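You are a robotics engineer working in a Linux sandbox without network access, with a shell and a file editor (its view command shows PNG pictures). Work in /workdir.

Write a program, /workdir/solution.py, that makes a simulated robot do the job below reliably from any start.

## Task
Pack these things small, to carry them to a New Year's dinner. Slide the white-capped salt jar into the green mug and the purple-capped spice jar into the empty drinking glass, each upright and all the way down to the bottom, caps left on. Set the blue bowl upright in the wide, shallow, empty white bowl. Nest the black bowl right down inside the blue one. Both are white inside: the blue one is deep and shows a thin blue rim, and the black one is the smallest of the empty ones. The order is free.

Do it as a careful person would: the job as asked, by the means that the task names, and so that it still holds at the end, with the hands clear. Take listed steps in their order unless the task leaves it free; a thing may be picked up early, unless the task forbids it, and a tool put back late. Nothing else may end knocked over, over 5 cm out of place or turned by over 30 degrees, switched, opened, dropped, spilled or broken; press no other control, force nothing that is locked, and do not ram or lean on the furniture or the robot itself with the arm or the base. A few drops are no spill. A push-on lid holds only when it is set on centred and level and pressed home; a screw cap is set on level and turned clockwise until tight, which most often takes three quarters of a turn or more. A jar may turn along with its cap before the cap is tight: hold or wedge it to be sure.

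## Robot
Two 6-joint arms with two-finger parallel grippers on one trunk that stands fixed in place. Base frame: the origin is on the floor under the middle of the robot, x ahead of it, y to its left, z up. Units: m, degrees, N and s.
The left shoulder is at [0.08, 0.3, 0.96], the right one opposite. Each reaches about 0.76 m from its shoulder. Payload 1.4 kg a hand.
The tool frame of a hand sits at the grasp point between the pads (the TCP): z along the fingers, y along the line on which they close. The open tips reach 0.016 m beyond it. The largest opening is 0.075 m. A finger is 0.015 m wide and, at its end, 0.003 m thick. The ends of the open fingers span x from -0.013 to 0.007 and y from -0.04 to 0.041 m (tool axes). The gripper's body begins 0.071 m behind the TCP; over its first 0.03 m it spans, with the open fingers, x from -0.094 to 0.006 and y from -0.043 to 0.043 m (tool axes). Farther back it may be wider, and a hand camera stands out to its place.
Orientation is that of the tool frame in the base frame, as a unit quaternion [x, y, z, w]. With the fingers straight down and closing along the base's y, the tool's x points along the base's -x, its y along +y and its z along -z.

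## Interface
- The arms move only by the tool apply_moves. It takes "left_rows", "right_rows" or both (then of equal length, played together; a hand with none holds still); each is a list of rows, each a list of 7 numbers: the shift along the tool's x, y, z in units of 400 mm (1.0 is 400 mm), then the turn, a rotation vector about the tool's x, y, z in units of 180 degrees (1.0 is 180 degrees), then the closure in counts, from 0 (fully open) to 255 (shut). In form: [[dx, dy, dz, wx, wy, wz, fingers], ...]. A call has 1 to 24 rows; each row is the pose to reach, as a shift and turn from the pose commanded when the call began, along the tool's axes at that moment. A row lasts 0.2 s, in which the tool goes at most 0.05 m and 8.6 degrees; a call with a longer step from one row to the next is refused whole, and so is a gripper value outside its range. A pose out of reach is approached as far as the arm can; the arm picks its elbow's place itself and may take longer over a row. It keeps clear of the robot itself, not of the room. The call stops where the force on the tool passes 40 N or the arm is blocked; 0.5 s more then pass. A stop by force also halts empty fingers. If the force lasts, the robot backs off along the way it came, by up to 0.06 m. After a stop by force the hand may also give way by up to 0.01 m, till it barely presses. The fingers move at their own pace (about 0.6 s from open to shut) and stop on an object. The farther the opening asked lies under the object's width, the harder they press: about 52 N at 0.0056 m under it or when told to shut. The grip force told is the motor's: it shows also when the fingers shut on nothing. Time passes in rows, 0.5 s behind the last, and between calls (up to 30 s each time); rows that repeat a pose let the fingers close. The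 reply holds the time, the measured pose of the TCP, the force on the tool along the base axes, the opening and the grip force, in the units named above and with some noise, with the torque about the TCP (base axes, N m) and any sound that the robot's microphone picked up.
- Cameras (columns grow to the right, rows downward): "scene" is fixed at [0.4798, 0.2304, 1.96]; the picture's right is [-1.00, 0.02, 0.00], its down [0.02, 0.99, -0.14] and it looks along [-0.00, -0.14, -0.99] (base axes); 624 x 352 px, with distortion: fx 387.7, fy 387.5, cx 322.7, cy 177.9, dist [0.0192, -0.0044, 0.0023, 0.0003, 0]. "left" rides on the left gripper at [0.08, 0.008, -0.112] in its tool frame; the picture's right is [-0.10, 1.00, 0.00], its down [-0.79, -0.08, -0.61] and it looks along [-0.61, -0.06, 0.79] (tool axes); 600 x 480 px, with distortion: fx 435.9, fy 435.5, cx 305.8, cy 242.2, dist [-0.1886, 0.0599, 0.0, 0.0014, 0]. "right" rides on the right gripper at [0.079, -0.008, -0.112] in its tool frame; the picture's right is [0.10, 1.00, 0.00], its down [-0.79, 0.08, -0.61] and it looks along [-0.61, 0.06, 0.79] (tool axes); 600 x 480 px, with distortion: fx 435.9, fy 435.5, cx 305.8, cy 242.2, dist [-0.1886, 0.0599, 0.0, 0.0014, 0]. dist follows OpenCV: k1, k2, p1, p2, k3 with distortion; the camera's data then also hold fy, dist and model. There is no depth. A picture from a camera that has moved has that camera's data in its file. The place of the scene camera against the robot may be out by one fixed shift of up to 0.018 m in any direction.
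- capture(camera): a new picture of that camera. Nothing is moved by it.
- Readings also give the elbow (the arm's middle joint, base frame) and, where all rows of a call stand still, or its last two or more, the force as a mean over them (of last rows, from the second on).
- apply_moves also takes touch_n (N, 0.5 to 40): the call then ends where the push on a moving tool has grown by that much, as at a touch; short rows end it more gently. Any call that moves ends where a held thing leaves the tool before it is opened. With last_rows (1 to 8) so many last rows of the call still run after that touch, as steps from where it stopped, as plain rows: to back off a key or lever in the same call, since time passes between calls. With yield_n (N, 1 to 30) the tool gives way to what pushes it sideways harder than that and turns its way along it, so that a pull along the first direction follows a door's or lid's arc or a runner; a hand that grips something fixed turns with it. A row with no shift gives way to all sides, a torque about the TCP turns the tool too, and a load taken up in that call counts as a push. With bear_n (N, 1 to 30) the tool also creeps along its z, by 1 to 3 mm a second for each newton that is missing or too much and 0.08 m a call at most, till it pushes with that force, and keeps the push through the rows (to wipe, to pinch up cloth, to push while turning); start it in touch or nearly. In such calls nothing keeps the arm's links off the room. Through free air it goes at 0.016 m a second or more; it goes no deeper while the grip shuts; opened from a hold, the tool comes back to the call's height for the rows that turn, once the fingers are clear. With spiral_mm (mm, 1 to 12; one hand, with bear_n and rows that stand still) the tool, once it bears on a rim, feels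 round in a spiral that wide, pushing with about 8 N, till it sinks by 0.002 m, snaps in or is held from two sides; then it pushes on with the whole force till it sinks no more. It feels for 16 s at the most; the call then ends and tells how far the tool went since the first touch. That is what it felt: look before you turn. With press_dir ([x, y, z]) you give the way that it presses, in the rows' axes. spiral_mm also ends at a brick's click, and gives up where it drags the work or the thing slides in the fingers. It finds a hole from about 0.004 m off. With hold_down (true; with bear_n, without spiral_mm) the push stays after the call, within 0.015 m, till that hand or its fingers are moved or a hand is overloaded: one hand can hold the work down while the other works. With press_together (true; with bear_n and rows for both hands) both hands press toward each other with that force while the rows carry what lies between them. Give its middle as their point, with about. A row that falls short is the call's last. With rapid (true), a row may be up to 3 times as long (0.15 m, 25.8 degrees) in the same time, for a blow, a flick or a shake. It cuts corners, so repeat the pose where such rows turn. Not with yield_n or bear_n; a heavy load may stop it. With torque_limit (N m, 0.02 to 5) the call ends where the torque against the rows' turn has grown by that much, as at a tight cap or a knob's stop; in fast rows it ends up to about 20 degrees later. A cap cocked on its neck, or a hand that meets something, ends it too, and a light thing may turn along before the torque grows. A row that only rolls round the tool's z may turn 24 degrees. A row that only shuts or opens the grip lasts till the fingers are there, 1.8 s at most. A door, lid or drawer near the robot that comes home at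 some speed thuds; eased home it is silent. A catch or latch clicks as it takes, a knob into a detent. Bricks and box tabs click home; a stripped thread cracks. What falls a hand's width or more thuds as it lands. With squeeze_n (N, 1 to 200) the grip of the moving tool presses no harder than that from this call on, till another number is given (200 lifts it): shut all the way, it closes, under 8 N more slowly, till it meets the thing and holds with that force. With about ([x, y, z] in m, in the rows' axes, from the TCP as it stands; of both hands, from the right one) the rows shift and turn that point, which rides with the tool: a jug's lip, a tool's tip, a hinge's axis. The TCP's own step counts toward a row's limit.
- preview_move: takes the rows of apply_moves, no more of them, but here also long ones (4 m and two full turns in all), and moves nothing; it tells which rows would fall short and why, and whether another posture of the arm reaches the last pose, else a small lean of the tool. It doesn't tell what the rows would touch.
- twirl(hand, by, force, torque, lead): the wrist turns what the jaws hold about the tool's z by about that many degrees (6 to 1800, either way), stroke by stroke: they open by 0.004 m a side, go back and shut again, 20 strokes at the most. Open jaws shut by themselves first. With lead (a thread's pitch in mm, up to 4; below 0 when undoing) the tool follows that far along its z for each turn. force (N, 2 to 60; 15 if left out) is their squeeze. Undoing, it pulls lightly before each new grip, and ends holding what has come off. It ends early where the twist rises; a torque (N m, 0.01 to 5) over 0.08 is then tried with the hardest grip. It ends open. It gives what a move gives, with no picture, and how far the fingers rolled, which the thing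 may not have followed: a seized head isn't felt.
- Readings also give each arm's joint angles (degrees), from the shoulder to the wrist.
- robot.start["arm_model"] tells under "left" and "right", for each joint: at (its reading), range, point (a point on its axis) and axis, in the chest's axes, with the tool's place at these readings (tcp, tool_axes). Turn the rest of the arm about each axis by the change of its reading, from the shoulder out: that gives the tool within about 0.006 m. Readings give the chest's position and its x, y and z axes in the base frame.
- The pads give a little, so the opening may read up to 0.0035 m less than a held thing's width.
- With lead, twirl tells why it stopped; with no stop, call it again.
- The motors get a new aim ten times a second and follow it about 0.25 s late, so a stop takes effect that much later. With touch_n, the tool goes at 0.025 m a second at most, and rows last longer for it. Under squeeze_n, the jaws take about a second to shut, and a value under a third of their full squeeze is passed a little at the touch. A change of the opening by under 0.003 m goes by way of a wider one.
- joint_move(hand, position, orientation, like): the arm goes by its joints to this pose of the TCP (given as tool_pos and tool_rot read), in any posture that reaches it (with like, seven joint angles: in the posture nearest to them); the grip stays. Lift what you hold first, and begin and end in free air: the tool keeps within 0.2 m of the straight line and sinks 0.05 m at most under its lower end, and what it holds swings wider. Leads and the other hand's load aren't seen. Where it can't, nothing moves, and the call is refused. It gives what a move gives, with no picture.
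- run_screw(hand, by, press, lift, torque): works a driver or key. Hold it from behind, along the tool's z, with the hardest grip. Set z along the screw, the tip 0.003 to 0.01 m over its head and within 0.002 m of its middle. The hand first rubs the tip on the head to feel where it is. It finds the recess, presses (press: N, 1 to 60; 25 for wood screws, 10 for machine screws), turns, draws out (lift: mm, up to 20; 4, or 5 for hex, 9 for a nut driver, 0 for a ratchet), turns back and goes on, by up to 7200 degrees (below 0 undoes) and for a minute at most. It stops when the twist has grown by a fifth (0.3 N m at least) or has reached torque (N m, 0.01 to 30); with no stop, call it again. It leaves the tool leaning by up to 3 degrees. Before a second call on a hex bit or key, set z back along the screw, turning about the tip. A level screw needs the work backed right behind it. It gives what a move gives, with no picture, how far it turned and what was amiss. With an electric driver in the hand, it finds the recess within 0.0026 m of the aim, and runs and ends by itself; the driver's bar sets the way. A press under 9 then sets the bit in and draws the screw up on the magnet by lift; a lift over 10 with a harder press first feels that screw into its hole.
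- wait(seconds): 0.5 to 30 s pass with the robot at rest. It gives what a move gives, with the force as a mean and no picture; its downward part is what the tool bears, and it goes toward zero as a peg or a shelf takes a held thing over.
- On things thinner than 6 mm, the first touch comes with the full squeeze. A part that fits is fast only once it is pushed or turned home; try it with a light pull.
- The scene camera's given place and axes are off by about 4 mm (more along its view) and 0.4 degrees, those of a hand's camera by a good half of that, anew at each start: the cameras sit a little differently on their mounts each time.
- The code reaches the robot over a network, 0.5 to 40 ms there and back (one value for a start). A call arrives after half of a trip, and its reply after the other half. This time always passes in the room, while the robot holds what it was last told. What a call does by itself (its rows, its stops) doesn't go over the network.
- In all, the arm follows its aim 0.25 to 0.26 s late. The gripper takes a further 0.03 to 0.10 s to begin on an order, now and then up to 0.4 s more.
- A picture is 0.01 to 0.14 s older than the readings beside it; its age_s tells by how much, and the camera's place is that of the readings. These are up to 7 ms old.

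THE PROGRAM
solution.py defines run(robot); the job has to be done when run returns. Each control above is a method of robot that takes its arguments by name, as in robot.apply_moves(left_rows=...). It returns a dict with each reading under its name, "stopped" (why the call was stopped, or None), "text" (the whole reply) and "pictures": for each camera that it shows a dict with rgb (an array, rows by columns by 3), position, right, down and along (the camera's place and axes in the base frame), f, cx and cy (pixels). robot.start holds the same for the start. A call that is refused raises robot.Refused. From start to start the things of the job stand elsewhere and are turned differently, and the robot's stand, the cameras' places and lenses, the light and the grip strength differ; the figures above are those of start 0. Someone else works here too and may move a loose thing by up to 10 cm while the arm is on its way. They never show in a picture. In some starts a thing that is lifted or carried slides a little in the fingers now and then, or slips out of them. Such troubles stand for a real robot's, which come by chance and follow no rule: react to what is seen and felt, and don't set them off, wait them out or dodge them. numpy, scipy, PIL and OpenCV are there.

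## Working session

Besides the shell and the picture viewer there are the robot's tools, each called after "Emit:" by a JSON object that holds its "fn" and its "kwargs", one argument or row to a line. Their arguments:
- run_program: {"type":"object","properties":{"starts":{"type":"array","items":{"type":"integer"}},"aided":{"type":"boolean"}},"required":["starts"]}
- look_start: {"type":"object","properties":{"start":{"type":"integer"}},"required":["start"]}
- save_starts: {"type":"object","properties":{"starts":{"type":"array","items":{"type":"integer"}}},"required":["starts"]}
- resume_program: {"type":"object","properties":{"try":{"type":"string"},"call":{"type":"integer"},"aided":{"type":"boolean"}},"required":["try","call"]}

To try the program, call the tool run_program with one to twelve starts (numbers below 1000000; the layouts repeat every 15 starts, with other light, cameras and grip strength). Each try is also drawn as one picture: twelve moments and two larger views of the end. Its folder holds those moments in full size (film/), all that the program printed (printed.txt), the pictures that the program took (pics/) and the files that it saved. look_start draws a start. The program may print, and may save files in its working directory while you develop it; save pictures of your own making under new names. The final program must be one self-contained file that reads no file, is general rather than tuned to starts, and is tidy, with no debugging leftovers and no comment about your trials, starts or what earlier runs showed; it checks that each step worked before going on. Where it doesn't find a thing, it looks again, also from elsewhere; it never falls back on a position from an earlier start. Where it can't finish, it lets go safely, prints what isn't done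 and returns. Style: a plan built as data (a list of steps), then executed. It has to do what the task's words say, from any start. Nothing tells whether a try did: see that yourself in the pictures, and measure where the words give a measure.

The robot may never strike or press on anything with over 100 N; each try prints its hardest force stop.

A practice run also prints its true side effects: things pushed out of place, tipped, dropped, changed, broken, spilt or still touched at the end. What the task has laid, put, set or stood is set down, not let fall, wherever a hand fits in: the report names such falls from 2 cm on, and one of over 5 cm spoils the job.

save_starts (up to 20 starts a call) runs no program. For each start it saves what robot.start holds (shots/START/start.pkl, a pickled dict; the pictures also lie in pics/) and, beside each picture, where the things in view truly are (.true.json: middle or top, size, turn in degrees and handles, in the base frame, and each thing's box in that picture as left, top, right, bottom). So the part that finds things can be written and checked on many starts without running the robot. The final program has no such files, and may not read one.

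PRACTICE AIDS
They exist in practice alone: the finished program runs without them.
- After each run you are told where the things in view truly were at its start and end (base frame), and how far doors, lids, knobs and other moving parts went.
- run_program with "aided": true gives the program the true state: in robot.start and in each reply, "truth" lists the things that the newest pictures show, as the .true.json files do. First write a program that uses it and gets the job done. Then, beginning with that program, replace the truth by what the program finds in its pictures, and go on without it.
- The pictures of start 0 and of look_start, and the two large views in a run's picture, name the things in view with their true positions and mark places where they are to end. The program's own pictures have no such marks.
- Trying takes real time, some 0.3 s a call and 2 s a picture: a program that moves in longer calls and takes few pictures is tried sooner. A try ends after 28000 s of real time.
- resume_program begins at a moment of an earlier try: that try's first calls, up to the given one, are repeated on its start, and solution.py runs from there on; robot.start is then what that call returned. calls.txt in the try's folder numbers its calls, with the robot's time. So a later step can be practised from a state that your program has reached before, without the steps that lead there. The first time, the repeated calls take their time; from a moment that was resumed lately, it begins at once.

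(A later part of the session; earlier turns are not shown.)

```bash
cd /workdir && cat src/p4_room.py
```

```text
# ---------------------------------------------------------------- the room

JOB_THINGS = ("white", "blue", "black", "salt", "spice", "mug", "glass")
# Of things that look alike, the one beside this neighbour is meant.
NEIGHBOURS = {"glass": "spice", "pepper": "salt"}

# How uncertain the scene camera and a hand's errors are at first, and from one pose to the next.
SCENE_SPREAD = spread(.011, .011, .011, .008, .008, .008)
FIRST_ERRORS = spread(*[.035] * 6, *[.008] * 3, *[.002] * 3, *[.004] * 3)
LATER_ERRORS = spread(*[.003] * 6, *[.001] * 3, *[.0003] * 3, *[.001] * 3)
SINGLE_VIEW = spread(.0012, .0012, .0012, .003, .003, .003)
MOUNT_SPREAD = spread(.002, .002, .002, .003, .003, .003)

# How far a thing may be from where it was thought to be.
SETTLED = spread(.0015, .0015, .0005, .002, .002, .001)
IN_CONTAINER = spread(.01, .01, .001, .02, .02, .001)
ON_ITS_SIDE = spread(.01, .01, .0005, .002, .002, .2)
FALLEN = spread(.003, .003, .002, .02, .02, .02)
# How far a held thing may have slid and turned; y is the closing direction and z its own axis.
JAR_SLACK = np.array([.0012, .001, .003, .015, .02, .08])
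BOWL_SLACK = np.array([.003, .003, .003, .08, .08, .08])

# A view with the hand that took it (None for the scene camera) and that hand's reading.
Shot = namedtuple("Shot", "view hand reading")


def floor_of(container):
    return container.foot + container.shape.floor * UP


class Room:
    """The hands, the things on the counter, and the cameras that tell where they are."""

    def __init__(self, robot):
        self.robot = robot
        self.hands = [Hand(robot, side) for side in ("left", "right")]
        self.scene_pose = View(robot.start["pictures"]["scene"]).pose
        self.things = {}
        self.handle = None
        self.edge = None
        self.first_places = []
        # How much farther the white bowl may be pulled out of the way.
        self.leeway = 0.038
        # The views of the latest look, and the names of the things whose place isn't sure.
        self.views = []
        self.unseen = set()

    def shoot(self, hand=None):
        """A new picture from a hand's camera or the scene camera."""
        camera = hand.side if hand else "scene"
        view = View(self.robot.capture(camera=camera)["pictures"][camera])
        view.pose = view.guess = hand.pose.times(hand.mount) if hand else self.scene_pose
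        for other in self.hands:
            other.cover(view, own=other is hand)
        view.solids = [thing for name, thing in self.things.items() if name not in {"glass", *self.unseen}]
        return Shot(view, hand, hand and hand.reading)

    def adjust(self, shots, scene_spread, error_spread, things, thing_spreads, reaches):
        """Fits the things, the scene camera's pose and the hands' errors to the shots."""
        prior = block_diag(scene_spread, error_spread, error_spread)
        slopes = np.zeros((len(shots), 6, len(prior)))
        for slope, (view, hand, reading) in zip(slopes, shots):
            if hand:
                first = 6 + len(hand.errors) * self.hands.index(hand)
                slope[:, first:first + len(hand.errors)] = hand.error_slopes(reading)
                view.guess = hand.real(reading).times(hand.mount)
            else:
                slope[:, :6] = np.eye(6)
                view.guess = self.scene_pose
        slopes = np.vstack(slopes)
        views = [shot.view for shot in shots]
        own = block_diag(*[SINGLE_VIEW if shot.hand else STILL for shot in shots])
        view_spread = slopes @ prior @ slopes.T + own
        fit(views, view_spread, things, thing_spreads, reaches)
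        twists = np.concatenate([view.guess.twist_to(view.pose) for view in views])
        change = prior @ slopes.T @ np.linalg.solve(view_spread, twists)
        self.scene_pose = self.scene_pose.twisted(change[:6])
        for hand, part in zip(self.hands, np.split(change[6:], 2)):
            hand.errors += part

    def find_things(self):
        """Finds the things in a scene picture."""
        self.things = {}
        view = self.shoot().view
        for name in JOB_THINGS + ("pepper",):
            neighbour = self.things.get(NEIGHBOURS.get(name))
            for thing in sightings(view, name, self.things.values(), neighbour and neighbour.foot)[:1]:
                self.things[name] = thing
        self.unseen = set(JOB_THINGS) - set(self.things)
        self.find_handle(view)
        if self.things:
            self.edge = counter_edge(view, list(self.things.values()))

    def find_handle(self, view):
        if "mug" in self.things:
            self.handle = handle_of(view, self.things["mug"])

    def fit_mount(self, hand, views):
        """Finds how the hand's camera sits from the outline of its open fingers."""
        bare = [copy(view) for view in views]
        for view in bare:
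            view.free, view.solids = np.ones_like(view.free), []
            view.pose = view.guess = hand.mount
        shared = np.kron(np.ones((len(bare),) * 2), MOUNT_SPREAD) + np.kron(np.eye(len(bare)), STILL)
        fit(bare, shared, [Fingers()], [STILL], (14, 8, 4, 3))
        hand.mount = bare[0].pose

    def calibrate(self, shots):
        """Finds the errors of arms and scene camera from shots of the things as they stand."""
        scene = self.shoot()
        moved = self.track(scene.view)
        things = [thing for name, thing in self.things.items() if name in JOB_THINGS and name not in moved]
        shots = [scene] + shots
        for hand in self.hands:
            self.fit_mount(hand, [shot.view for shot in shots if shot.hand is hand])
        for view, hand, reading in shots:
            if hand:
                view.guess = hand.real(reading).times(hand.mount)
                aim_roughly(view, things)
                fit([view], spread(.015, .015, .015, .06, .06, .06), things, [STILL] * len(things), (12, 8, 6, 4))
        for reaches in ((6, 4, 3), (3, 2, 2)):
            self.adjust(shots, SCENE_SPREAD, FIRST_ERRORS, things, [ON_COUNTER] * len(things), reaches)
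        rest = [thing for thing in self.things.values() if thing not in things]
        scene.view.guess = scene.view.pose
        fit([scene.view], STILL, rest, [ON_COUNTER] * len(rest), (8, 5, 3, 2))
        self.find_handle(scene.view)
        self.edge = counter_edge(scene.view, list(self.things.values()))
        self.first_places = [copy(thing) for thing in things]
        self.unseen |= {thing.name for thing in things
                        if not any(shot.view.support(thing).confirms for shot in shots[1:])}

    def loose_things(self):
        held = [hand.held for hand in self.hands]
        return [thing for thing in self.things.values() if thing not in held]

    def seen_things(self):
        return [thing for thing in self.loose_things() if thing.name not in self.unseen]

    def container_of(self, thing):
        """The innermost other thing whose hollow holds this one."""
        return min((other for other in self.seen_things() if other.holds(thing)),
                   key=lambda other: other.radius, default=None)

    def contents(self, container):
        return [thing for thing in self.seen_things() if self.container_of(thing) is container]

    def upright_guesses(self, views, name, near):
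        """Where a thing may stand, on the counter or in another one."""
        last = self.things.get(name)
        others = [other for other in self.seen_things() if other is not last and not (last and last.holds(other))]
        return ([thing for view in views for thing in sightings(view, name, others, near)]
                + [Thing.standing(name, floor_of(other)) for other in others if other.has_room_for(name)])

    def follow_thing(self, view, thing, container):
        """Puts a thing at a nearby place, on the counter or in its container, that the view shows clearly better."""
        support = view.support(thing)
        guesses = [Thing.standing(thing.name, thing.foot)] + self.upright_guesses([view], thing.name, thing.foot)
        for guess in guesses:
            holder = self.container_of(guess)
            if holder in (None, container) and np.linalg.norm(guess.foot - thing.foot) < 0.15:
                fit([view], STILL, [guess], [IN_CONTAINER if holder else ON_COUNTER], (5, 3, 2))
                if view.support(guess).beats(support):
                    thing.pose = guess.pose
                    return

    def track(self, view):
        """Follows the upright things in a scene view; returns the names of those that have moved."""
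        moved = set()
        for thing, container in [(thing, self.container_of(thing)) for thing in self.seen_things()]:
            if not (thing.has_fallen or view.support(thing).confirms):
                before = thing.foot
                self.follow_thing(view, thing, container)
                if np.linalg.norm(thing.foot - before) > 0.01:
                    moved.add(thing.name)
        if "mug" in moved:
            self.find_handle(view)
        return moved

    def resting_poses(self, views, guess):
        """The ways, as things with a weight, in which a thing that was fitted freely may really rest."""
        container = self.container_of(guess)
        base = floor_of(container)[2] if container else COUNTER
        off_base = abs(guess.foot[2] - base)
        if guess.tilt < np.radians(12) and off_base < 0.012:
            upright = Thing.standing(guess.name, flat(guess.top) + base * UP)
            fit(views, block_diag(STILL, STILL), [upright], [ON_COUNTER], (6, 4, 3))
            yield 1.3, upright
        if guess.lies:
            lying = Thing.lying(guess.name, flat(guess.middle) + COUNTER * UP, heading_of(guess.axis))
            fit(views, block_diag(STILL, STILL), [lying], [ON_ITS_SIDE], (8, 6, 4, 3))
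            yield 1.3, lying
        sunk = guess.pose.to_base(guess.skin())[:, 2].min() < COUNTER - 0.007
        if (guess.has_fallen or off_base > 0.007) and not sunk:
            yield 1.0, guess

    def find_again(self, name, views, near):
        """Searches a scene view and a hand's view for a thing in any pose; it stays unseen unless they are clear."""
        guesses = self.upright_guesses(views, name, near) + (fallen_things(views[0], name, near) * (name in GRASPS))
        guesses += [copy(self.things[name])] if name in self.things else []
        for guess in guesses:
            refine(views, guess)
        options = [(weight * evidence(views, thing), thing)
                   for guess in guesses for weight, thing in self.resting_poses(views, guess)
                   if not any(other.is_pierced_by(thing) for other in self.seen_things())]
        merit, best = max(options, key=itemgetter(0), default=(0, None))
        if merit > 0:
            self.things.setdefault(name, best).pose = best.pose
        if merit > 20:
            self.unseen.discard(name)
            if name == "mug":
                self.find_handle(views[0])

    def find_grip(self, hand):
        """Finds from the latest views how the held thing lies in the hand."""
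        thing, tool = hand.held, hand.pose
        anchor = Pose(tool.p, axes_of(np.cross(tool.R[:, 1], thing.axis), tool.R[:, 1], thing.axis))
        if thing.is_jar:
            score, slack, enough = partial(hand.imprint.likeness, self.views[-1]), JAR_SLACK, 0.7
        else:
            score, slack, enough = edge_score(self.views, thing), BOWL_SLACK, 0.4
        for widen in (1, 3):
            found, merit = search(score, anchor, thing.pose, widen * slack, 0.03 * widen)
            if merit > enough or widen == 1:
                axes = found.R if thing.is_jar else turn_onto(thing.axis, found.R[:, 2]) @ thing.pose.R
                thing.pose = Pose(found.p, axes)
            if merit > enough:
                break
        hand.grip = tool.inverse().times(thing.pose)

    def look(self, hand=None, watched=None):
        """Brings the things up to date from the scene camera, and with a hand's camera that hand too.

        A hand's view may put only the watched thing in doubt. Returns the names of those that have moved.
        """
        shots = [self.shoot()] + ([self.shoot(hand)] if hand else [])
        self.views = [shot.view for shot in shots]
        if hand and hand.held:
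            self.find_grip(hand)
        moved = self.track(self.views[0])
        things = self.seen_things()
        spreads = [FALLEN if thing.has_fallen else IN_CONTAINER / 25 if self.container_of(thing) else SETTLED
                   for thing in things]
        self.adjust(shots, STILL, LATER_ERRORS, things, spreads, (10, 6, 4, 3) if hand else (3, 2))
        if hand and hand.held:
            hand.held.pose = hand.pose.times(hand.grip)
        for thing in things:
            supports = [view.support(thing) for view in self.views]
            if (thing is watched or not hand) and supports[-1].denies and not supports[0].confirms:
                self.unseen.add(thing.name)
        return moved

    def obstacles(self):
        return list(self.things.values()) + ([self.handle] if self.handle else [])

    def clearance(self, points, radii, leave_out):
        """The least gap, over the last axis but one, between balls and the counter or a thing."""
        above, before = points[..., 2] - COUNTER, self.edge - points[..., 0]
        gaps = np.where((above > 0) & (before > 0), np.hypot(above, before), np.maximum(above, before)) - radii
        for thing in self.obstacles():
            if thing.name not in leave_out:
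                reach = np.hypot(thing.radius, thing.height / 2) + radii + 0.05
                near = np.linalg.norm(points - thing.middle, axis=-1) < reach
                gaps[near] = np.minimum(gaps[near], thing.distance(points[near]) - (radii + 0 * gaps)[near])
        return np.minimum(gaps.min(-1), 0.05)

    def hand_clearance(self, hand, poses, opening, absent=(), touched=()):
        """The hand's least gap at each pose; its fingers may come near what is touched."""
        return np.minimum(self.clearance(*hand.balls(poses), absent),
                          self.clearance(poses.to_base(both_fingers(opening, 0.025)), 0.0, (*absent, *touched)))

    def is_free(self, thing):
        """Whether a thing would keep clear of the others."""
        skin = thing.pose.to_base(thing.skin())
        return all(min(other.distance(skin).min(), other.distance(thing.middle)) > 0.02
                   for other in self.obstacles() if other.name != thing.name)

    def free_spots(self, thing):
        """Places on the counter where a thing once stood, and where there is room for this one."""
        spots = []
        for place in self.first_places:
            spots += [place.foot] * (place.name == thing.name)
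            for ahead in np.arange(self.edge + thing.shape.outline[0][0] + 0.025, place.foot[0] + 0.06, 0.045):
                row = np.array([[ahead, place.foot[1] + aside, COUNTER] for aside in (-0.045, 0.0, 0.045)])
                spots += list(row[np.linalg.norm(row - place.foot, axis=1) < place.radius + 0.01])
        return [spot for spot in spots if self.is_free(Thing.standing(thing.name, spot))]

    @contextmanager
    def supposing(self, things):
        """Has the room hold these things for a while in place of the real ones."""
        real = self.things
        self.things = {**real, **{thing.name: thing for thing in things}}
        try:
            yield
        finally:
            self.things = real
```

```bash
cd /workdir && cat src/p2_vision.py | head -330
```

```text
# ------------------------------------------------------------------ things

# A cue is a colour mix that is higher on one side of an edge, or along a thin line.
Cue = namedtuple("Cue", "mix line strong")
WHITE = Cue((0.15, 0.15, 0.7), False, 0.08)
DARK = Cue((-0.33, -0.33, -0.33), False, 0.12)
GREEN = Cue((-0.5, 1.0, -0.5), False, 0.06)
PURPLE = Cue((0.5, -1.0, 0.5), False, 0.05)
BLUE = Cue((-1.0, 0.0, 1.0), False, 0.08)
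BRIGHT_LINE = Cue((0.5, 0.0, 0.5), True, 0.03)
DARK_LINE = Cue((-0.33, -0.33, -0.33), True, 0.03)

# A ring is a circle round a thing's axis. Its part is "rim" (all round, seen from above, with the
# cue inside), "far" (where it is the outline, likewise), "lip" (the near half, with the cue outside),
# "band" (on the near wall, with the cue above) or "hem" (likewise, with the cue below).
Ring = namedtuple("Ring", "cue radius height part")
# Flanks are the two side outlines of a cylinder.
Flanks = namedtuple("Flanks", "cue radius low high")
# The outline is a list of (radius, height). Floor is the height at which a thing rests inside, or
# None for a closed one. It is searched for by its mark, which has to reach score, and the brightness
# inside the mark, against that around it, has to lie in the range shade. Its edges serve for fits.
Shape = namedtuple("Shape", "label outline floor mark score shade edges")

WHITE_RIM = Ring(WHITE, .115, .044, "rim")
BLUE_RIM = Ring(WHITE, .094, .085, "rim")
BLACK_RIM = Ring(WHITE, .073, .068, "rim")
GLASS_RIM = Ring(DARK_LINE, .0388, .091, "rim")
SALT_CAP = Ring(WHITE, .0264, .083, "far")
SPICE_CAP = Ring(PURPLE, .0188, .0885, "far")
PEPPER_CAP = Ring(DARK, .0188, .0885, "far")

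SHAPES = {
    "white": Shape("white bowl", [(.055, 0), (.085, .036), (.115, .041), (.115, .045)], .009,
                   WHITE_RIM, .55, (.9, 2), [WHITE_RIM]),
    "blue": Shape("blue bowl", [(.034, 0), (.043, .01), (.074, .05), (.095, .085)], .018,
                  BLUE_RIM, .45, (.78, 2), [BLUE_RIM, Ring(BLUE, .0925, .0845, "lip")]),
    "black": Shape("black bowl", [(.034, 0), (.043, .01), (.063, .03), (.072, .05), (.075, .068)], .01,
                   BLACK_RIM, .43, (.85, 2), [BLACK_RIM, Ring(DARK, .073, .068, "lip")]),
    "mug": Shape("green mug", [(.0395, 0), (.0395, .095)], .007,
                 Ring(BRIGHT_LINE, .0375, .095, "rim"), .12, (.2, 1.5),
                 [Ring(WHITE, .0392, .095, "far"), Ring(GREEN, .0375, .0945, "lip"),
                  Flanks(GREEN, .039, .012, .09), Ring(GREEN, .038, .002, "band")]),
    "glass": Shape("drinking glass", [(.036, 0), (.04, .092)], .012, GLASS_RIM, .28, (.5, 1.18), [GLASS_RIM]),
    "salt": Shape("salt jar", [(.027, 0), (.027, .083)], None, SALT_CAP, .65, (1.0, 3),
                  [SALT_CAP, Ring(WHITE, .0264, .0667, "band"),
                   Flanks(BLUE, .027, .024, .028), Ring(BLUE, .027, .0235, "band")]),
    "spice": Shape("spice jar", [(.02, 0), (.02, .089)], None, SPICE_CAP, .55, (.3, 1.0),
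                   [SPICE_CAP, Flanks(PURPLE, .0194, .074, .087), Ring(PURPLE, .0195, .073, "band"),
                    Flanks(PURPLE, .02, .026, .052), Ring(PURPLE, .02, .024, "band")]),
    "pepper": Shape("pepper jar", [(.02, 0), (.02, .089)], None, PEPPER_CAP, .6, (0, .45), [PEPPER_CAP]),
    "handle": Shape("mug handle", [(.016, .02), (.016, .086)], None, None, None, None, []),
}

# Further edges that show when a jar lies on its side.
LYING_EDGES = {
    "salt": [Ring(WHITE, .0264, .083, "hem"), Flanks(WHITE, .0264, .069, .081), Ring(WHITE, .027, .053, "hem"),
             Flanks(BLUE, .027, .03, .05), Flanks(DARK, .026, .003, .018), Ring(DARK, .025, .002, "band")],
    "spice": [Ring(PURPLE, .0194, .089, "hem"), Ring(PURPLE, .02, .053, "hem"), Flanks(DARK, .019, .003, .018),
              Ring(DARK, .018, .002, "band")],
}

# Points on an edge, the edge's direction there, and the way to the side with the cue.
Samples = namedtuple("Samples", "cue points along inward")


class Thing:
    """A thing whose pose is at the middle of its foot, with z along its axis."""

    def __init__(self, name, pose):
        self.name, self.shape, self.pose = name, SHAPES[name], pose
        self.radius, self.height = self.shape.outline[-1]
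        self.is_jar = self.shape.floor is None

    @classmethod
    def standing(cls, name, foot):
        return cls(name, Pose(np.array(foot, float), np.eye(3)))

    @classmethod
    def lying(cls, name, spot, heading):
        """A jar on its side, with its middle over the spot and its cap toward the heading."""
        radius, height = SHAPES[name].outline[-1]
        return cls(name, Pose(spot + radius * UP - height / 2 * level(heading), turn_onto(UP, level(heading))))

    @property
    def foot(self):
        return self.pose.p

    @property
    def axis(self):
        return self.pose.R[:, 2]

    @property
    def top(self):
        return self.foot + self.height * self.axis

    @property
    def middle(self):
        return (self.foot + self.top) / 2

    @property
    def tilt(self):
        return np.arccos(np.clip(self.axis[2], -1, 1))

    @property
    def has_fallen(self):
        return self.tilt > np.radians(5)

    @property
    def lies(self):
        return self.is_jar and self.tilt > np.pi / 4

    def section(self, points):
        """The points as (radius, height) about the thing's axis, and the wall's radius at each."""
        local = (points - self.foot) @ self.pose.R
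        radii, heights = np.array(self.shape.outline).T
        wall = np.interp(local[..., 2], heights, radii, left=0, right=0)
        return np.stack([np.hypot(local[..., 0], local[..., 1]), local[..., 2]], -1), wall

    def distance(self, points, hollow=False):
        """How far points lie outside the thing, whose hollow counts as solid; or else from its wall."""
        spot, wall = self.section(points)
        outline = np.array(self.shape.outline)
        corners = np.vstack([[-1, outline[0, 1]], outline, [-1, outline[-1, 1]]])[:-1 if hollow else None]
        gap = np.inf
        for a, b in zip(corners, corners[1:]):
            share = np.clip((spot - a) @ (b - a) / dot(b - a, b - a), 0, 1)
            gap = np.minimum(gap, np.linalg.norm(spot - a - share[..., None] * (b - a), axis=-1))
        return gap if hollow else np.where(spot[..., 0] < wall, -gap, gap)

    def has_room_for(self, name):
        return not self.is_jar and self.radius > SHAPES[name].outline[-1][0] + 0.005

    def holds(self, other):
        """Whether the other thing's lowest point lies in this one's hollow."""
        skin = other.pose.to_base(other.skin())
        lowest = (skin[np.argmin(skin[:, 2])] + other.middle) / 2 if other.tilt > 0.3 else other.foot + 0.002 * UP
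        return self.has_room_for(other.name) and self.distance(lowest) < 0

    def is_pierced_by(self, jar):
        """Whether a lying jar would reach through this thing's wall."""
        core = np.linspace(jar.foot, jar.top, 9)[1:-1]
        return jar.lies and self.distance(core, hollow=not self.is_jar).min() < jar.radius / 2

    def hides(self, points, eye):
        """Which of the points the thing hides from the eye."""
        steps = np.minimum(np.arange(0.002, 0.2, 0.006), np.linalg.norm(eye - points, axis=-1).min())
        spot, wall = self.section(points[:, None] + steps[:, None] * unit(eye - points)[:, None])
        inside = spot[..., 0] < wall
        return inside.any(1) & (self.is_jar | (~inside & (wall > 0)).any(1))

    def skin(self):
        """Points on the outside, in the thing's own axes."""
        around = level(np.arange(16) * np.pi / 8)
        return np.vstack([radius * around + height * UP for radius, height in self.shape.outline])

    def samples(self, view):
        """The thing's edges as the view would show them."""
        eye = (view.pose.p - self.foot) @ self.pose.R
        per_metre = view.focal[0] / np.linalg.norm(eye - self.height * UP) / 2.5
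        for edge in self.shape.edges + (LYING_EDGES[self.name] if self.lies else []):
            make = ring_samples if isinstance(edge, Ring) else flank_samples
            points, along, inward = make(edge, eye, per_metre)
            points = self.pose.to_base(points)
            seen = np.ones(len(points), bool)
            for other in view.solids:
                if other.name != self.name and seen.any():
                    seen &= ~other.hides(points, view.pose.p)
            yield Samples(edge.cue, points[seen], along[seen] @ self.pose.R.T, inward[seen] @ self.pose.R.T)


def ring_samples(ring, eye, per_metre):
    count = int(np.clip(2 * np.pi * ring.radius * per_metre, 48, 150))
    outward = level(np.arange(count) * 2 * np.pi / count)
    points = ring.radius * outward + ring.height * UP
    to_eye = unit(eye - points)
    facing, above = dot(outward, to_eye), to_eye[:, 2]
    seen, inward = {
        "rim": (above > 0.04, -outward),
        "far": ((facing < 0.05) & (above > 0.05), -outward),
        "lip": (facing > 0.1, outward - UP),
        "band": (facing > 0.55, 0 * outward + UP),
        "hem": (facing > 0.55, 0 * outward - UP),
    }[ring.part]
    return points[seen], np.cross(UP, outward)[seen], inward[seen]


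def flank_samples(flanks, eye, per_metre):
    away = np.hypot(*eye[:2])
    sideways = away / np.linalg.norm(eye - flanks.high * UP)
    count = int(np.clip((flanks.high - flanks.low) * per_metre * sideways, 3, 40)) if sideways > 0.55 else 0
    aside = np.arccos(min(flanks.radius / away, 1.0))
    outward = np.repeat(level(heading_of(eye) + np.array([aside, -aside])), count, 0)
    heights = np.tile(np.linspace(flanks.low, flanks.high, count), 2)
    return flanks.radius * outward + heights[:, None] * UP, UP + 0 * outward, -outward


# ------------------------------------------------------------------ vision

def sample(image, pixels):
    """Interpolates a one-channel image at any array of pixel places."""
    places = pixels.reshape(-1, 2).astype(np.float32)
    padded = np.zeros((len(places) // 1024 + 1, 1024, 2), np.float32)
    padded.reshape(-1, 2)[:len(places)] = places
    values = cv2.remap(image, padded, None, cv2.INTER_LINEAR, borderMode=cv2.BORDER_REPLICATE)
    return values.ravel()[:len(places)].reshape(pixels.shape[:-1])


class View:
    """A picture with its camera's pose, which a fit may move away from guess.

    The picture's free part is what the robot doesn't cover; solids may hide edges in it.
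    """

    def __init__(self, picture):
        self.rgb = np.asarray(picture["rgb"])
        self.focal = np.array([picture["f"], picture.get("fy", picture["f"])])
        self.centre = np.array([picture["cx"], picture["cy"]])
        self.dist = np.array(picture.get("dist", np.zeros(5)))
        self.pose = self.guess = Pose(np.array(picture["position"], float),
                                      axes_of(picture["right"], picture["down"], picture["along"]))
        self.free = np.zeros(self.rgb.shape[:2], np.float32)
        self.free[3:-3, 3:-3] = 1
        self.solids = []

    def project(self, points):
        local = (points - self.pose.p) @ self.pose.R
        depth = np.maximum(local[..., 2], 1e-3)
        x, y = np.clip(local[..., 0] / depth, -6, 6), np.clip(local[..., 1] / depth, -6, 6)
        r2 = np.minimum(x * x + y * y, 1.5)
        k1, k2, p1, p2, k3 = self.dist
        gain = 1 + r2 * (k1 + r2 * (k2 + r2 * k3))
        bent = np.stack([x * gain + 2 * p1 * x * y + p2 * (r2 + 2 * x * x),
                         y * gain + p1 * (r2 + 2 * y * y) + 2 * p2 * x * y], -1)
        return bent * self.focal + self.centre

    def hide(self, points, margin):
        """Leaves out the part of the picture that a convex solid covers, and margin pixels more."""
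        if ((points - self.pose.p) @ self.pose.R[:, 2]).min() > 0:
            hull = cv2.convexHull(self.project(points).round().astype(np.int32))
            cv2.fillConvexPoly(self.free, hull, 0)
            cv2.polylines(self.free, [hull], True, 0, 2 * margin)

    def shows(self, pixels):
        return sample(self.free, pixels) > 0.99

    @cached_property
    def usual_colour(self):
        return np.percentile(self.rgb[self.free > 0][::7], 70, axis=0) + 1

    @lru_cache(maxsize=12)
    def channel(self, cue, blur):
        """The cue's colour mix, blurred, with the picture's usual colour taken for white."""
        mixed = cv2.transform(np.float32(self.rgb), np.array([cue.mix]) / self.usual_colour)
        return cv2.GaussianBlur(mixed, (0, 0), blur)

    def values(self, cue, points):
        """The cue's channel at these points, and nan where the picture doesn't show them."""
        pixels = self.project(points)
        return np.where(self.shows(pixels), sample(self.channel(cue, 0.8), pixels), np.nan)

    def edge_pixels(self, edge):
        """Where an edge's samples lie in the picture, and its normals toward the cue."""
        pixels = self.project(edge.points)
        along = unit(self.project(edge.points + 1e-4 * edge.along) - pixels)
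        normals = along[:, ::-1] * [1, -1]
        inward = self.project(edge.points + 1e-4 * edge.inward) - pixels
        return pixels, normals * np.sign(dot(normals, inward))[:, None]

    def response(self, cue, pixels, normals, blur):
        """How strongly the cue shows across given normals, and what speaks against it."""
        image = self.channel(cue, blur)
        across = normals * (2.0 if cue.line else 1.3) * blur
        along = across[..., ::-1] * [1, -1]
        inside, outside = sample(image, pixels + across), sample(image, pixels - across)
        against = np.abs(sample(image, pixels + along) - sample(image, pixels - along)) / cue.strong
        if cue.line:
            return (sample(image, pixels) - np.maximum(inside, outside)) / cue.strong, against / 2
        return (inside - outside) / cue.strong, against

    def edge_offsets(self, cue, pixels, normals, reach):
        """For each pixel, how far along its normal the best edge lies, and whether there is one."""
        steps = np.arange(-reach - 0.5, reach + 0.6, 0.5)
        places = pixels[:, None] + steps[:, None] * normals[:, None]
        strength, against = self.response(cue, places, normals[:, None], 0.9)
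        before, middle, after = strength[:, :-2], strength[:, 1:-1], strength[:, 2:]
        peak = (middle >= before) & (middle > after) & (middle > 0.3) & (middle > 1.5 * against[:, 1:-1])
        peak &= self.shows(places[:, 1:-1])
        merit = peak * np.sqrt(np.clip(middle, 0, 4)) * np.exp(-1.2 * (steps[1:-1] / reach)**2)
        best = np.arange(len(pixels)), merit.argmax(1)
        bend = np.minimum(before[best] - 2 * middle[best] + after[best], -1e-6)
        nudge = np.clip(0.25 * (before[best] - after[best]) / bend, -0.5, 0.5)
        return steps[1:-1][best[1]] + nudge, merit[best] > 0

    def match(self, cue, pixels, normals, blur):
        """For each row of edge pixels, how well it matches the blurred picture."""
        strength, against = self.response(cue, pixels, normals, blur)
        strength = np.maximum(strength - against, 0) * self.shows(pixels)
        return (strength / (strength + 1)).sum(-1)

    def blur_for(self, thing, length):
        """A length at the thing, in whole pixels."""
        return max(round(length * self.focal[0] / np.linalg.norm(thing.top - self.pose.p)), 1)

    def support(self, thing):
        """How many edge samples the thing has, how many the picture should show, and how many it does."""
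        total = shown = found = 0
        for edge in thing.samples(self):
            pixels, normals = self.edge_pixels(edge)
            offsets, sharp = self.edge_offsets(edge.cue, pixels, normals, 3)
            free = self.shows(pixels)
            total += len(free)
            shown += free.sum()
            found += (free & sharp & (np.abs(offsets) < 1.3)).sum()
        return Support(total, shown, found)


class Support(namedtuple("Support", "total shown found")):
    @property
    def confirms(self):
        return self.found >= max(12, 0.5 * self.shown)

    @property
    def worth(self):
        return self.found / (self.shown + 25)

    def beats(self, other):
        """Whether this is a thing's place rather than the other."""
        return self.found / max(self.total, 24) > max(0.5, other.found / max(other.shown, 1) + 0.2)
```

```bash
cd /workdir && tail -n +331 src/p2_vision.py
```

```text
    @property
    def denies(self):
        return self.shown >= 16 and self.found < 0.22 * self.shown


def spread(*slack):
    """The covariance of parts that are each uncertain by so much."""
    return np.diag(np.square(slack))


STILL = spread(*[1e-5] * 6)
ON_COUNTER = spread(.02, .02, .0005, .002, .002, .001)


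def fit(views, view_spread, things, thing_spreads, reaches):
    """Moves views and things till the things' edges lie on those of the pictures.

    The spreads are the covariances of their twists: one for all views, and one for each thing.
    reaches gives the search width in pixels for each round.
    """
    starts = [thing.pose for thing in things]
    stiffness = np.linalg.inv(block_diag(view_spread, *thing_spreads))
    state = np.concatenate([view.guess.twist_to(view.pose) for view in views] + [np.zeros(6)] * len(things))
    for reach in reaches:
        slopes, offsets = edge_equations(views, things, reach)
        step = np.zeros(len(state))
        for _ in range(5):
            weights = 1 / (1 + ((offsets - slopes @ step) / (0.3 * reach))**2)**2
            step = np.linalg.solve(slopes.T @ (weights[:, None] * slopes) + stiffness,
                                   slopes.T @ (weights * offsets) - stiffness @ state)
        state += step
        twists = state.reshape(-1, 6)
        for view, twist in zip(views, twists):
            view.pose = view.guess.twisted(twist)
        for thing, start, twist in zip(things, starts, twists[len(views):]):
            thing.pose = start.twisted(twist)


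def edge_equations(views, things, reach):
    """One linear equation in the twists of views and things for each edge sample that is found."""
    count = len(views) + len(things)
    all_slopes, all_offsets = [np.zeros((0, 6 * count))], [np.zeros(0)]
    for v, view in enumerate(views):
        for t, thing in enumerate(things, len(views)):
            for edge in thing.samples(view):
                pixels, normals = view.edge_pixels(edge)
                offsets, found = view.edge_offsets(edge.cue, pixels, normals, reach)
                found &= view.shows(pixels)
                points, pixels, normals = edge.points[found], pixels[found], normals[found]
                nudged = view.project(points[:, None] + 1e-5 * np.eye(3))
                pull = dot(nudged - pixels[:, None], normals[:, None]) / 1e-5
                slopes = np.zeros((len(points), count, 6))
                slopes[:, v] = -np.hstack([pull, np.cross(points - view.pose.p, pull)])
                slopes[:, t] = np.hstack([pull, np.cross(points - thing.pose.p, pull)])
                all_slopes.append(slopes.reshape(len(points), 6 * count))
                all_offsets.append(offsets[found])
    return np.vstack(all_slopes), np.concatenate(all_offsets)


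def aim_roughly(view, things):
    """Turns a view whose axes may be several degrees out onto the things that it shows."""
    steps = np.arange(-75, 76, 3)
    shifts = np.stack(np.meshgrid(steps, steps), -1).reshape(-1, 2)
    options = []
    for roll in np.radians(np.arange(-6, 6.1, 2)):
        view.pose = Pose(view.guess.p, view.guess.R @ turn([0, 0, roll]))
        match = np.zeros(len(shifts))
        for edge in (edge for thing in things for edge in thing.samples(view)):
            pixels, normals = view.edge_pixels(edge)
            match += view.match(edge.cue, pixels[::2] + shifts[:, None], normals[::2], 2.2)
        right, down = shifts[match.argmax()] / view.focal
        options.append((match.max(), view.pose.R @ turn([down, -right, 0])))
    view.pose = Pose(view.guess.p, max(options, key=lambda option: option[0])[1])


def search(score, anchor, pose, slack, margin=0.03):
    """The best pose, with its score, among those that differ from pose by a twist of the anchor.

    The twist is in the anchor's axes and about as large as slack. score takes a row of poses and a
    length by which to blur the pictures, and gives up to 1 for each pose. A new pose has to beat
    the given one by margin.
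    """
    chance = np.random.default_rng(0)
    relative = anchor.inverse().times(pose)
    middle, cloud = np.zeros(6), np.eye(6)
    for blur in (0.003, 0.003, 0.002, 0.0015, 0.001, 0.0007, 0.0005):
        draws = chance.multivariate_normal(middle, cloud, 1500)
        twists = draws * slack
        poses = anchor.times(Pose(twists[:, :3], turn(twists[:, 3:]))).times(relative)
        order = np.argsort(0.004 * dot(draws, draws) - score(poses, blur))
        middle, cloud = draws[order[:8]].mean(0), 1.5 * np.cov(draws[order[:30]].T)
    before, after = score(row_of([pose, poses.at(order[0])]), 0.001)
    return (poses.at(order[0]), after) if after > before + margin else (pose, before)


def edge_score(views, thing):
    """A score for poses of the thing: how well its edges match the views."""
    edges = [(view, edge.cue, (edge.points - thing.foot) @ thing.pose.R, *view.edge_pixels(edge))
             for view in views for edge in thing.samples(view)]

    def score(poses, blur):
        total, count = np.zeros(len(poses.p)), 1
        for view, cue, points, pixels, normals in edges:
            shown = view.shows(pixels)
            count += shown.sum()
            total += view.match(cue, view.project(poses.to_base(points[shown])), normals[shown],
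                                view.blur_for(thing, blur))
        return total / count

    return score


def refine(views, thing):
    """Fits a thing, whose pose is only roughly known, to views that stay as they are."""
    slack = np.array([.005, .005, .004, .03, .03, .12] if thing.is_jar else [.006, .006, .007, .12, .12, .12])
    for view in views:
        view.guess = view.pose
    fit(views[:1], STILL, [thing], [spread(*slack * [2, 2, .2, .5, .5, 1])], (4, 3, 2))
    thing.pose = search(edge_score(views, thing), Pose(thing.middle, np.eye(3)), thing.pose, slack)[0]
    fit(views, block_diag(*[STILL] * len(views)), [thing], [spread(*slack)], (5, 3, 2))


def evidence(views, thing):
    """How much a scene view and a hand's view speak for a thing's pose."""
    above, close = (view.support(thing) for view in views)
    if close.denies or above.found + close.found < 40:
        return 0.0
    usual = 0.38 if thing.lies else 0.45
    return sum(weight * (support.found - usual * support.shown) for weight, support in ((2, above), (1, close)))


class Imprint:
    """The pattern on the near side of a jar's label, by which it is recognised in later views."""

    def __init__(self, view, jar):
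        eye = (view.pose.p - jar.foot) @ jar.pose.R
        around = jar.radius * level(heading_of(eye) + np.arcsin(np.linspace(-0.8, 0.8, 25)))
        points = (around + np.arange(0.025, 0.052, 0.0015)[:, None, None] * UP).reshape(-1, 3)
        self.view, self.jar, self.cue = view, copy(jar), jar.shape.edges[-1].cue
        self.points = points[view.shows(view.project(jar.pose.to_base(points)))]

    def pattern(self, view, poses, blur):
        pixels = view.project(poses.to_base(self.points))
        return sample(view.channel(self.cue, self.view.blur_for(self.jar, blur)), pixels), view.shows(pixels)

    def likeness(self, view, poses, blur):
        """The correlation with the pattern that the view shows, for each pose of the jar."""
        patterns, shown = self.pattern(view, poses, blur)
        pair = [patterns, self.pattern(self.view, self.jar.pose, blur)[0]]
        count = shown.sum(-1, keepdims=True) + 1
        pair = [unit((one - dot(one, shown)[..., None] / count) * shown) for one in pair]
        return dot(*pair)


# The part of the counter that is searched, as a grid.
CELL = 0.002
AREA = np.stack(np.meshgrid(np.arange(0.3, 0.92, CELL), np.arange(-0.7, 0.7, CELL), [COUNTER],
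                            indexing="ij"), -1)[:, :, 0]


def ring_places(view, name):
    """The feet on the counter at which a thing's top ring is seen, and how clearly."""
    shape = SHAPES[name]
    ring = shape.mark
    pixels = view.project(AREA + ring.height * UP)
    image, shown = sample(view.channel(ring.cue, 0.8), pixels), view.shows(pixels)
    width = max(1.5 * (view.pose.p[2] - COUNTER) / view.focal[0] / CELL, 1.5)

    def moved(layer, shift):
        matrix = np.float32([[1, 0, -shift[1]], [0, 1, -shift[0]]])
        return cv2.warpAffine(layer, matrix, layer.shape[::-1], borderMode=cv2.BORDER_REPLICATE)

    score = np.zeros(image.shape, np.float32)
    directions = level(np.arange(32) * np.pi / 16)
    for outward in directions:
        inside, outside = moved(image, -width * outward), moved(image, width * outward)
        along = width * np.cross(UP, outward)
        against = np.abs(moved(image, along) - moved(image, -along))
        if ring.cue.line:
            strength = np.maximum(image - np.maximum(inside, outside) - against / 4, 0) * shown
        else:
            strength = np.maximum(inside - outside - against, 0) * shown
        vote = strength / (strength + ring.cue.strong / 2) / len(directions)
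        score += moved(vote, ring.radius / CELL * outward)
    peaks = (score == cv2.dilate(score, np.ones((11, 11)))) & (score > shape.score)
    return AREA[peaks], score[peaks]


def attitudes(thing):
    """The ways in which a fallen thing may rest, with its middle over the origin."""
    for tilt in np.radians([0, 70, 90] if thing.is_jar else [0, 15, 28, 40, 52, 62]):
        count = max(int(28 * np.sin(tilt)), 1)
        for R in turn(tilt * level(np.arange(count) * 2 * np.pi / count)):
            lowest = (thing.skin() @ R[2]).min()
            yield Pose((COUNTER - lowest) * UP - flat(R[:, 2]) * thing.height / 2, R)


def fallen_things(view, name, near):
    """The likeliest poses, as things, in which a view from above shows a fallen thing near a point."""
    steps = np.arange(-0.18, 0.181, 0.004)
    shifts = np.stack(np.meshgrid(steps, steps, [0.0]), -1).reshape(-1, 3)
    bare = copy(view)
    bare.solids = []
    options = []
    for pose in attitudes(Thing.standing(name, near)):
        guess = Thing(name, pose.shifted(flat(near)))
        moves = (view.project(guess.top + shifts) - view.project(guess.top))[:, None]
        edges = list(guess.samples(bare))[:None if guess.is_jar else 1]
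        match = 0
        for edge in edges:
            pixels, normals = view.edge_pixels(edge)
            match += view.match(edge.cue, pixels + moves, normals, 1.2)
        match = match / (sum(len(edge.points) for edge in edges) + 1) - 2 * dot(shifts, shifts)
        options.append((match.max(), Thing(name, guess.pose.shifted(shifts[match.argmax()]))))
    chosen = []
    for _, guess in sorted(options, key=lambda option: -option[0]):
        if all(np.linalg.norm(guess.top - other.top) + np.linalg.norm(guess.foot - other.foot) > 0.04
               for other in chosen):
            chosen.append(guess)
    return chosen[:5]


def disc(thing, inner, outer, height):
    """Points between two radii about the thing's axis."""
    radii = np.linspace(inner, outer, 7)[:, None, None]
    return thing.pose.to_base((radii * level(np.arange(24) * np.pi / 12)).reshape(-1, 3) + height * UP)


def looks_right(view, thing):
    """Whether the thing's inside is as bright as it should be, unlike a filled one's, and a mug is green."""
    inside = -view.values(DARK, disc(thing, 0, 0.7 * thing.radius, 0.85 * thing.height))
    around = -view.values(DARK, disc(thing, 1.3 * thing.radius, 1.3 * thing.radius + 0.03, thing.height / 2))
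    if np.isnan(inside).all() or np.isnan(around).all():
        return False
    if thing.name == "mug":
        green = [view.values(GREEN, disc(thing, thing.radius, 0.072, height)) for height in (0.03, 0.075)]
        if np.sum(np.nan_to_num(green) > GREEN.strong) < 8:
            return False
    low, high = thing.shape.shade
    return low < np.nanmedian(inside) / np.nanpercentile(around, 60) < high


def sightings(view, name, others, near=None):
    """The likeliest places, as things, at which a thing stands free on the counter; those near a point count more."""
    feet, scores = ring_places(view, name)
    if near is not None:
        scores -= 0.1 * np.maximum(np.linalg.norm(flat(feet - near), axis=-1) / SHAPES[name].mark.radius - 6, 0)
    options = []
    for index in np.argsort(-scores):
        thing = Thing.standing(name, feet[index])
        outline = thing.pose.to_base(thing.skin())
        clear = all(other.distance(outline).min() > -0.012 and not other.holds(thing) for other in others)
        if clear and len(options) < 3 and looks_right(view, thing):
            fit([view], STILL, [thing], [ON_COUNTER], (4, 3, 2))
            options.append((scores[index] + view.support(thing).worth, thing))
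    return [thing for _, thing in sorted(options, key=lambda option: -option[0])]


def handle_of(view, mug):
    """The mug's handle, as an upright cylinder where most green stands out from the mug."""
    headings = np.radians(np.arange(0, 360, 6))
    spots = [Thing.standing("handle", mug.foot + 0.06 * level(heading)) for heading in headings]
    arch = [(0.05, 0.082), (0.06, 0.08), (0.068, 0.072), (0.073, 0.055), (0.066, 0.035)]
    points = np.array([mug.foot + out * level(headings) + up * UP for out, up in arch])
    beside = ~mug.hides(points.reshape(-1, 3), view.pose.p).reshape(points.shape[:2])
    behind = points + 0.02 * unit(points - view.pose.p)
    beside &= ~mug.hides(behind.reshape(-1, 3), 2 * mug.top - view.pose.p).reshape(points.shape[:2])
    green = np.nan_to_num(view.values(GREEN, points))
    return spots[np.argmax(np.where(beside, green, 0.3 * green).sum(0))]


def counter_edge(view, things):
    """How far ahead the counter begins: the nearest line across before which the colour changes."""
    feet = np.array([thing.foot for thing in things])
    ahead = np.arange(feet[:, 0].min() - 0.03, 0.2, -CELL)
    across = np.arange(feet[:, 1].min() - 0.1, feet[:, 1].max() + 0.05, 0.004)
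    points = np.stack(np.meshgrid(ahead, across, [COUNTER], indexing="ij"), -1)[:, :, 0]
    colours = np.stack([view.values(cue, points) / cue.strong for cue in (DARK, BLUE)], -1)
    for thing in things:
        colours[thing.hides(points.reshape(-1, 3), view.pose.p).reshape(points.shape[:2])] = np.nan
    change = np.nan_to_num(np.linalg.norm(colours[4:] - colours[:-4], axis=-1))
    strength = np.percentile(change, 60, axis=1)
    first = np.argmax(strength > min(0.5 * strength.max(), 0.6))
    return ahead[2 + first + np.argmax(strength[first:first + 4])]
```

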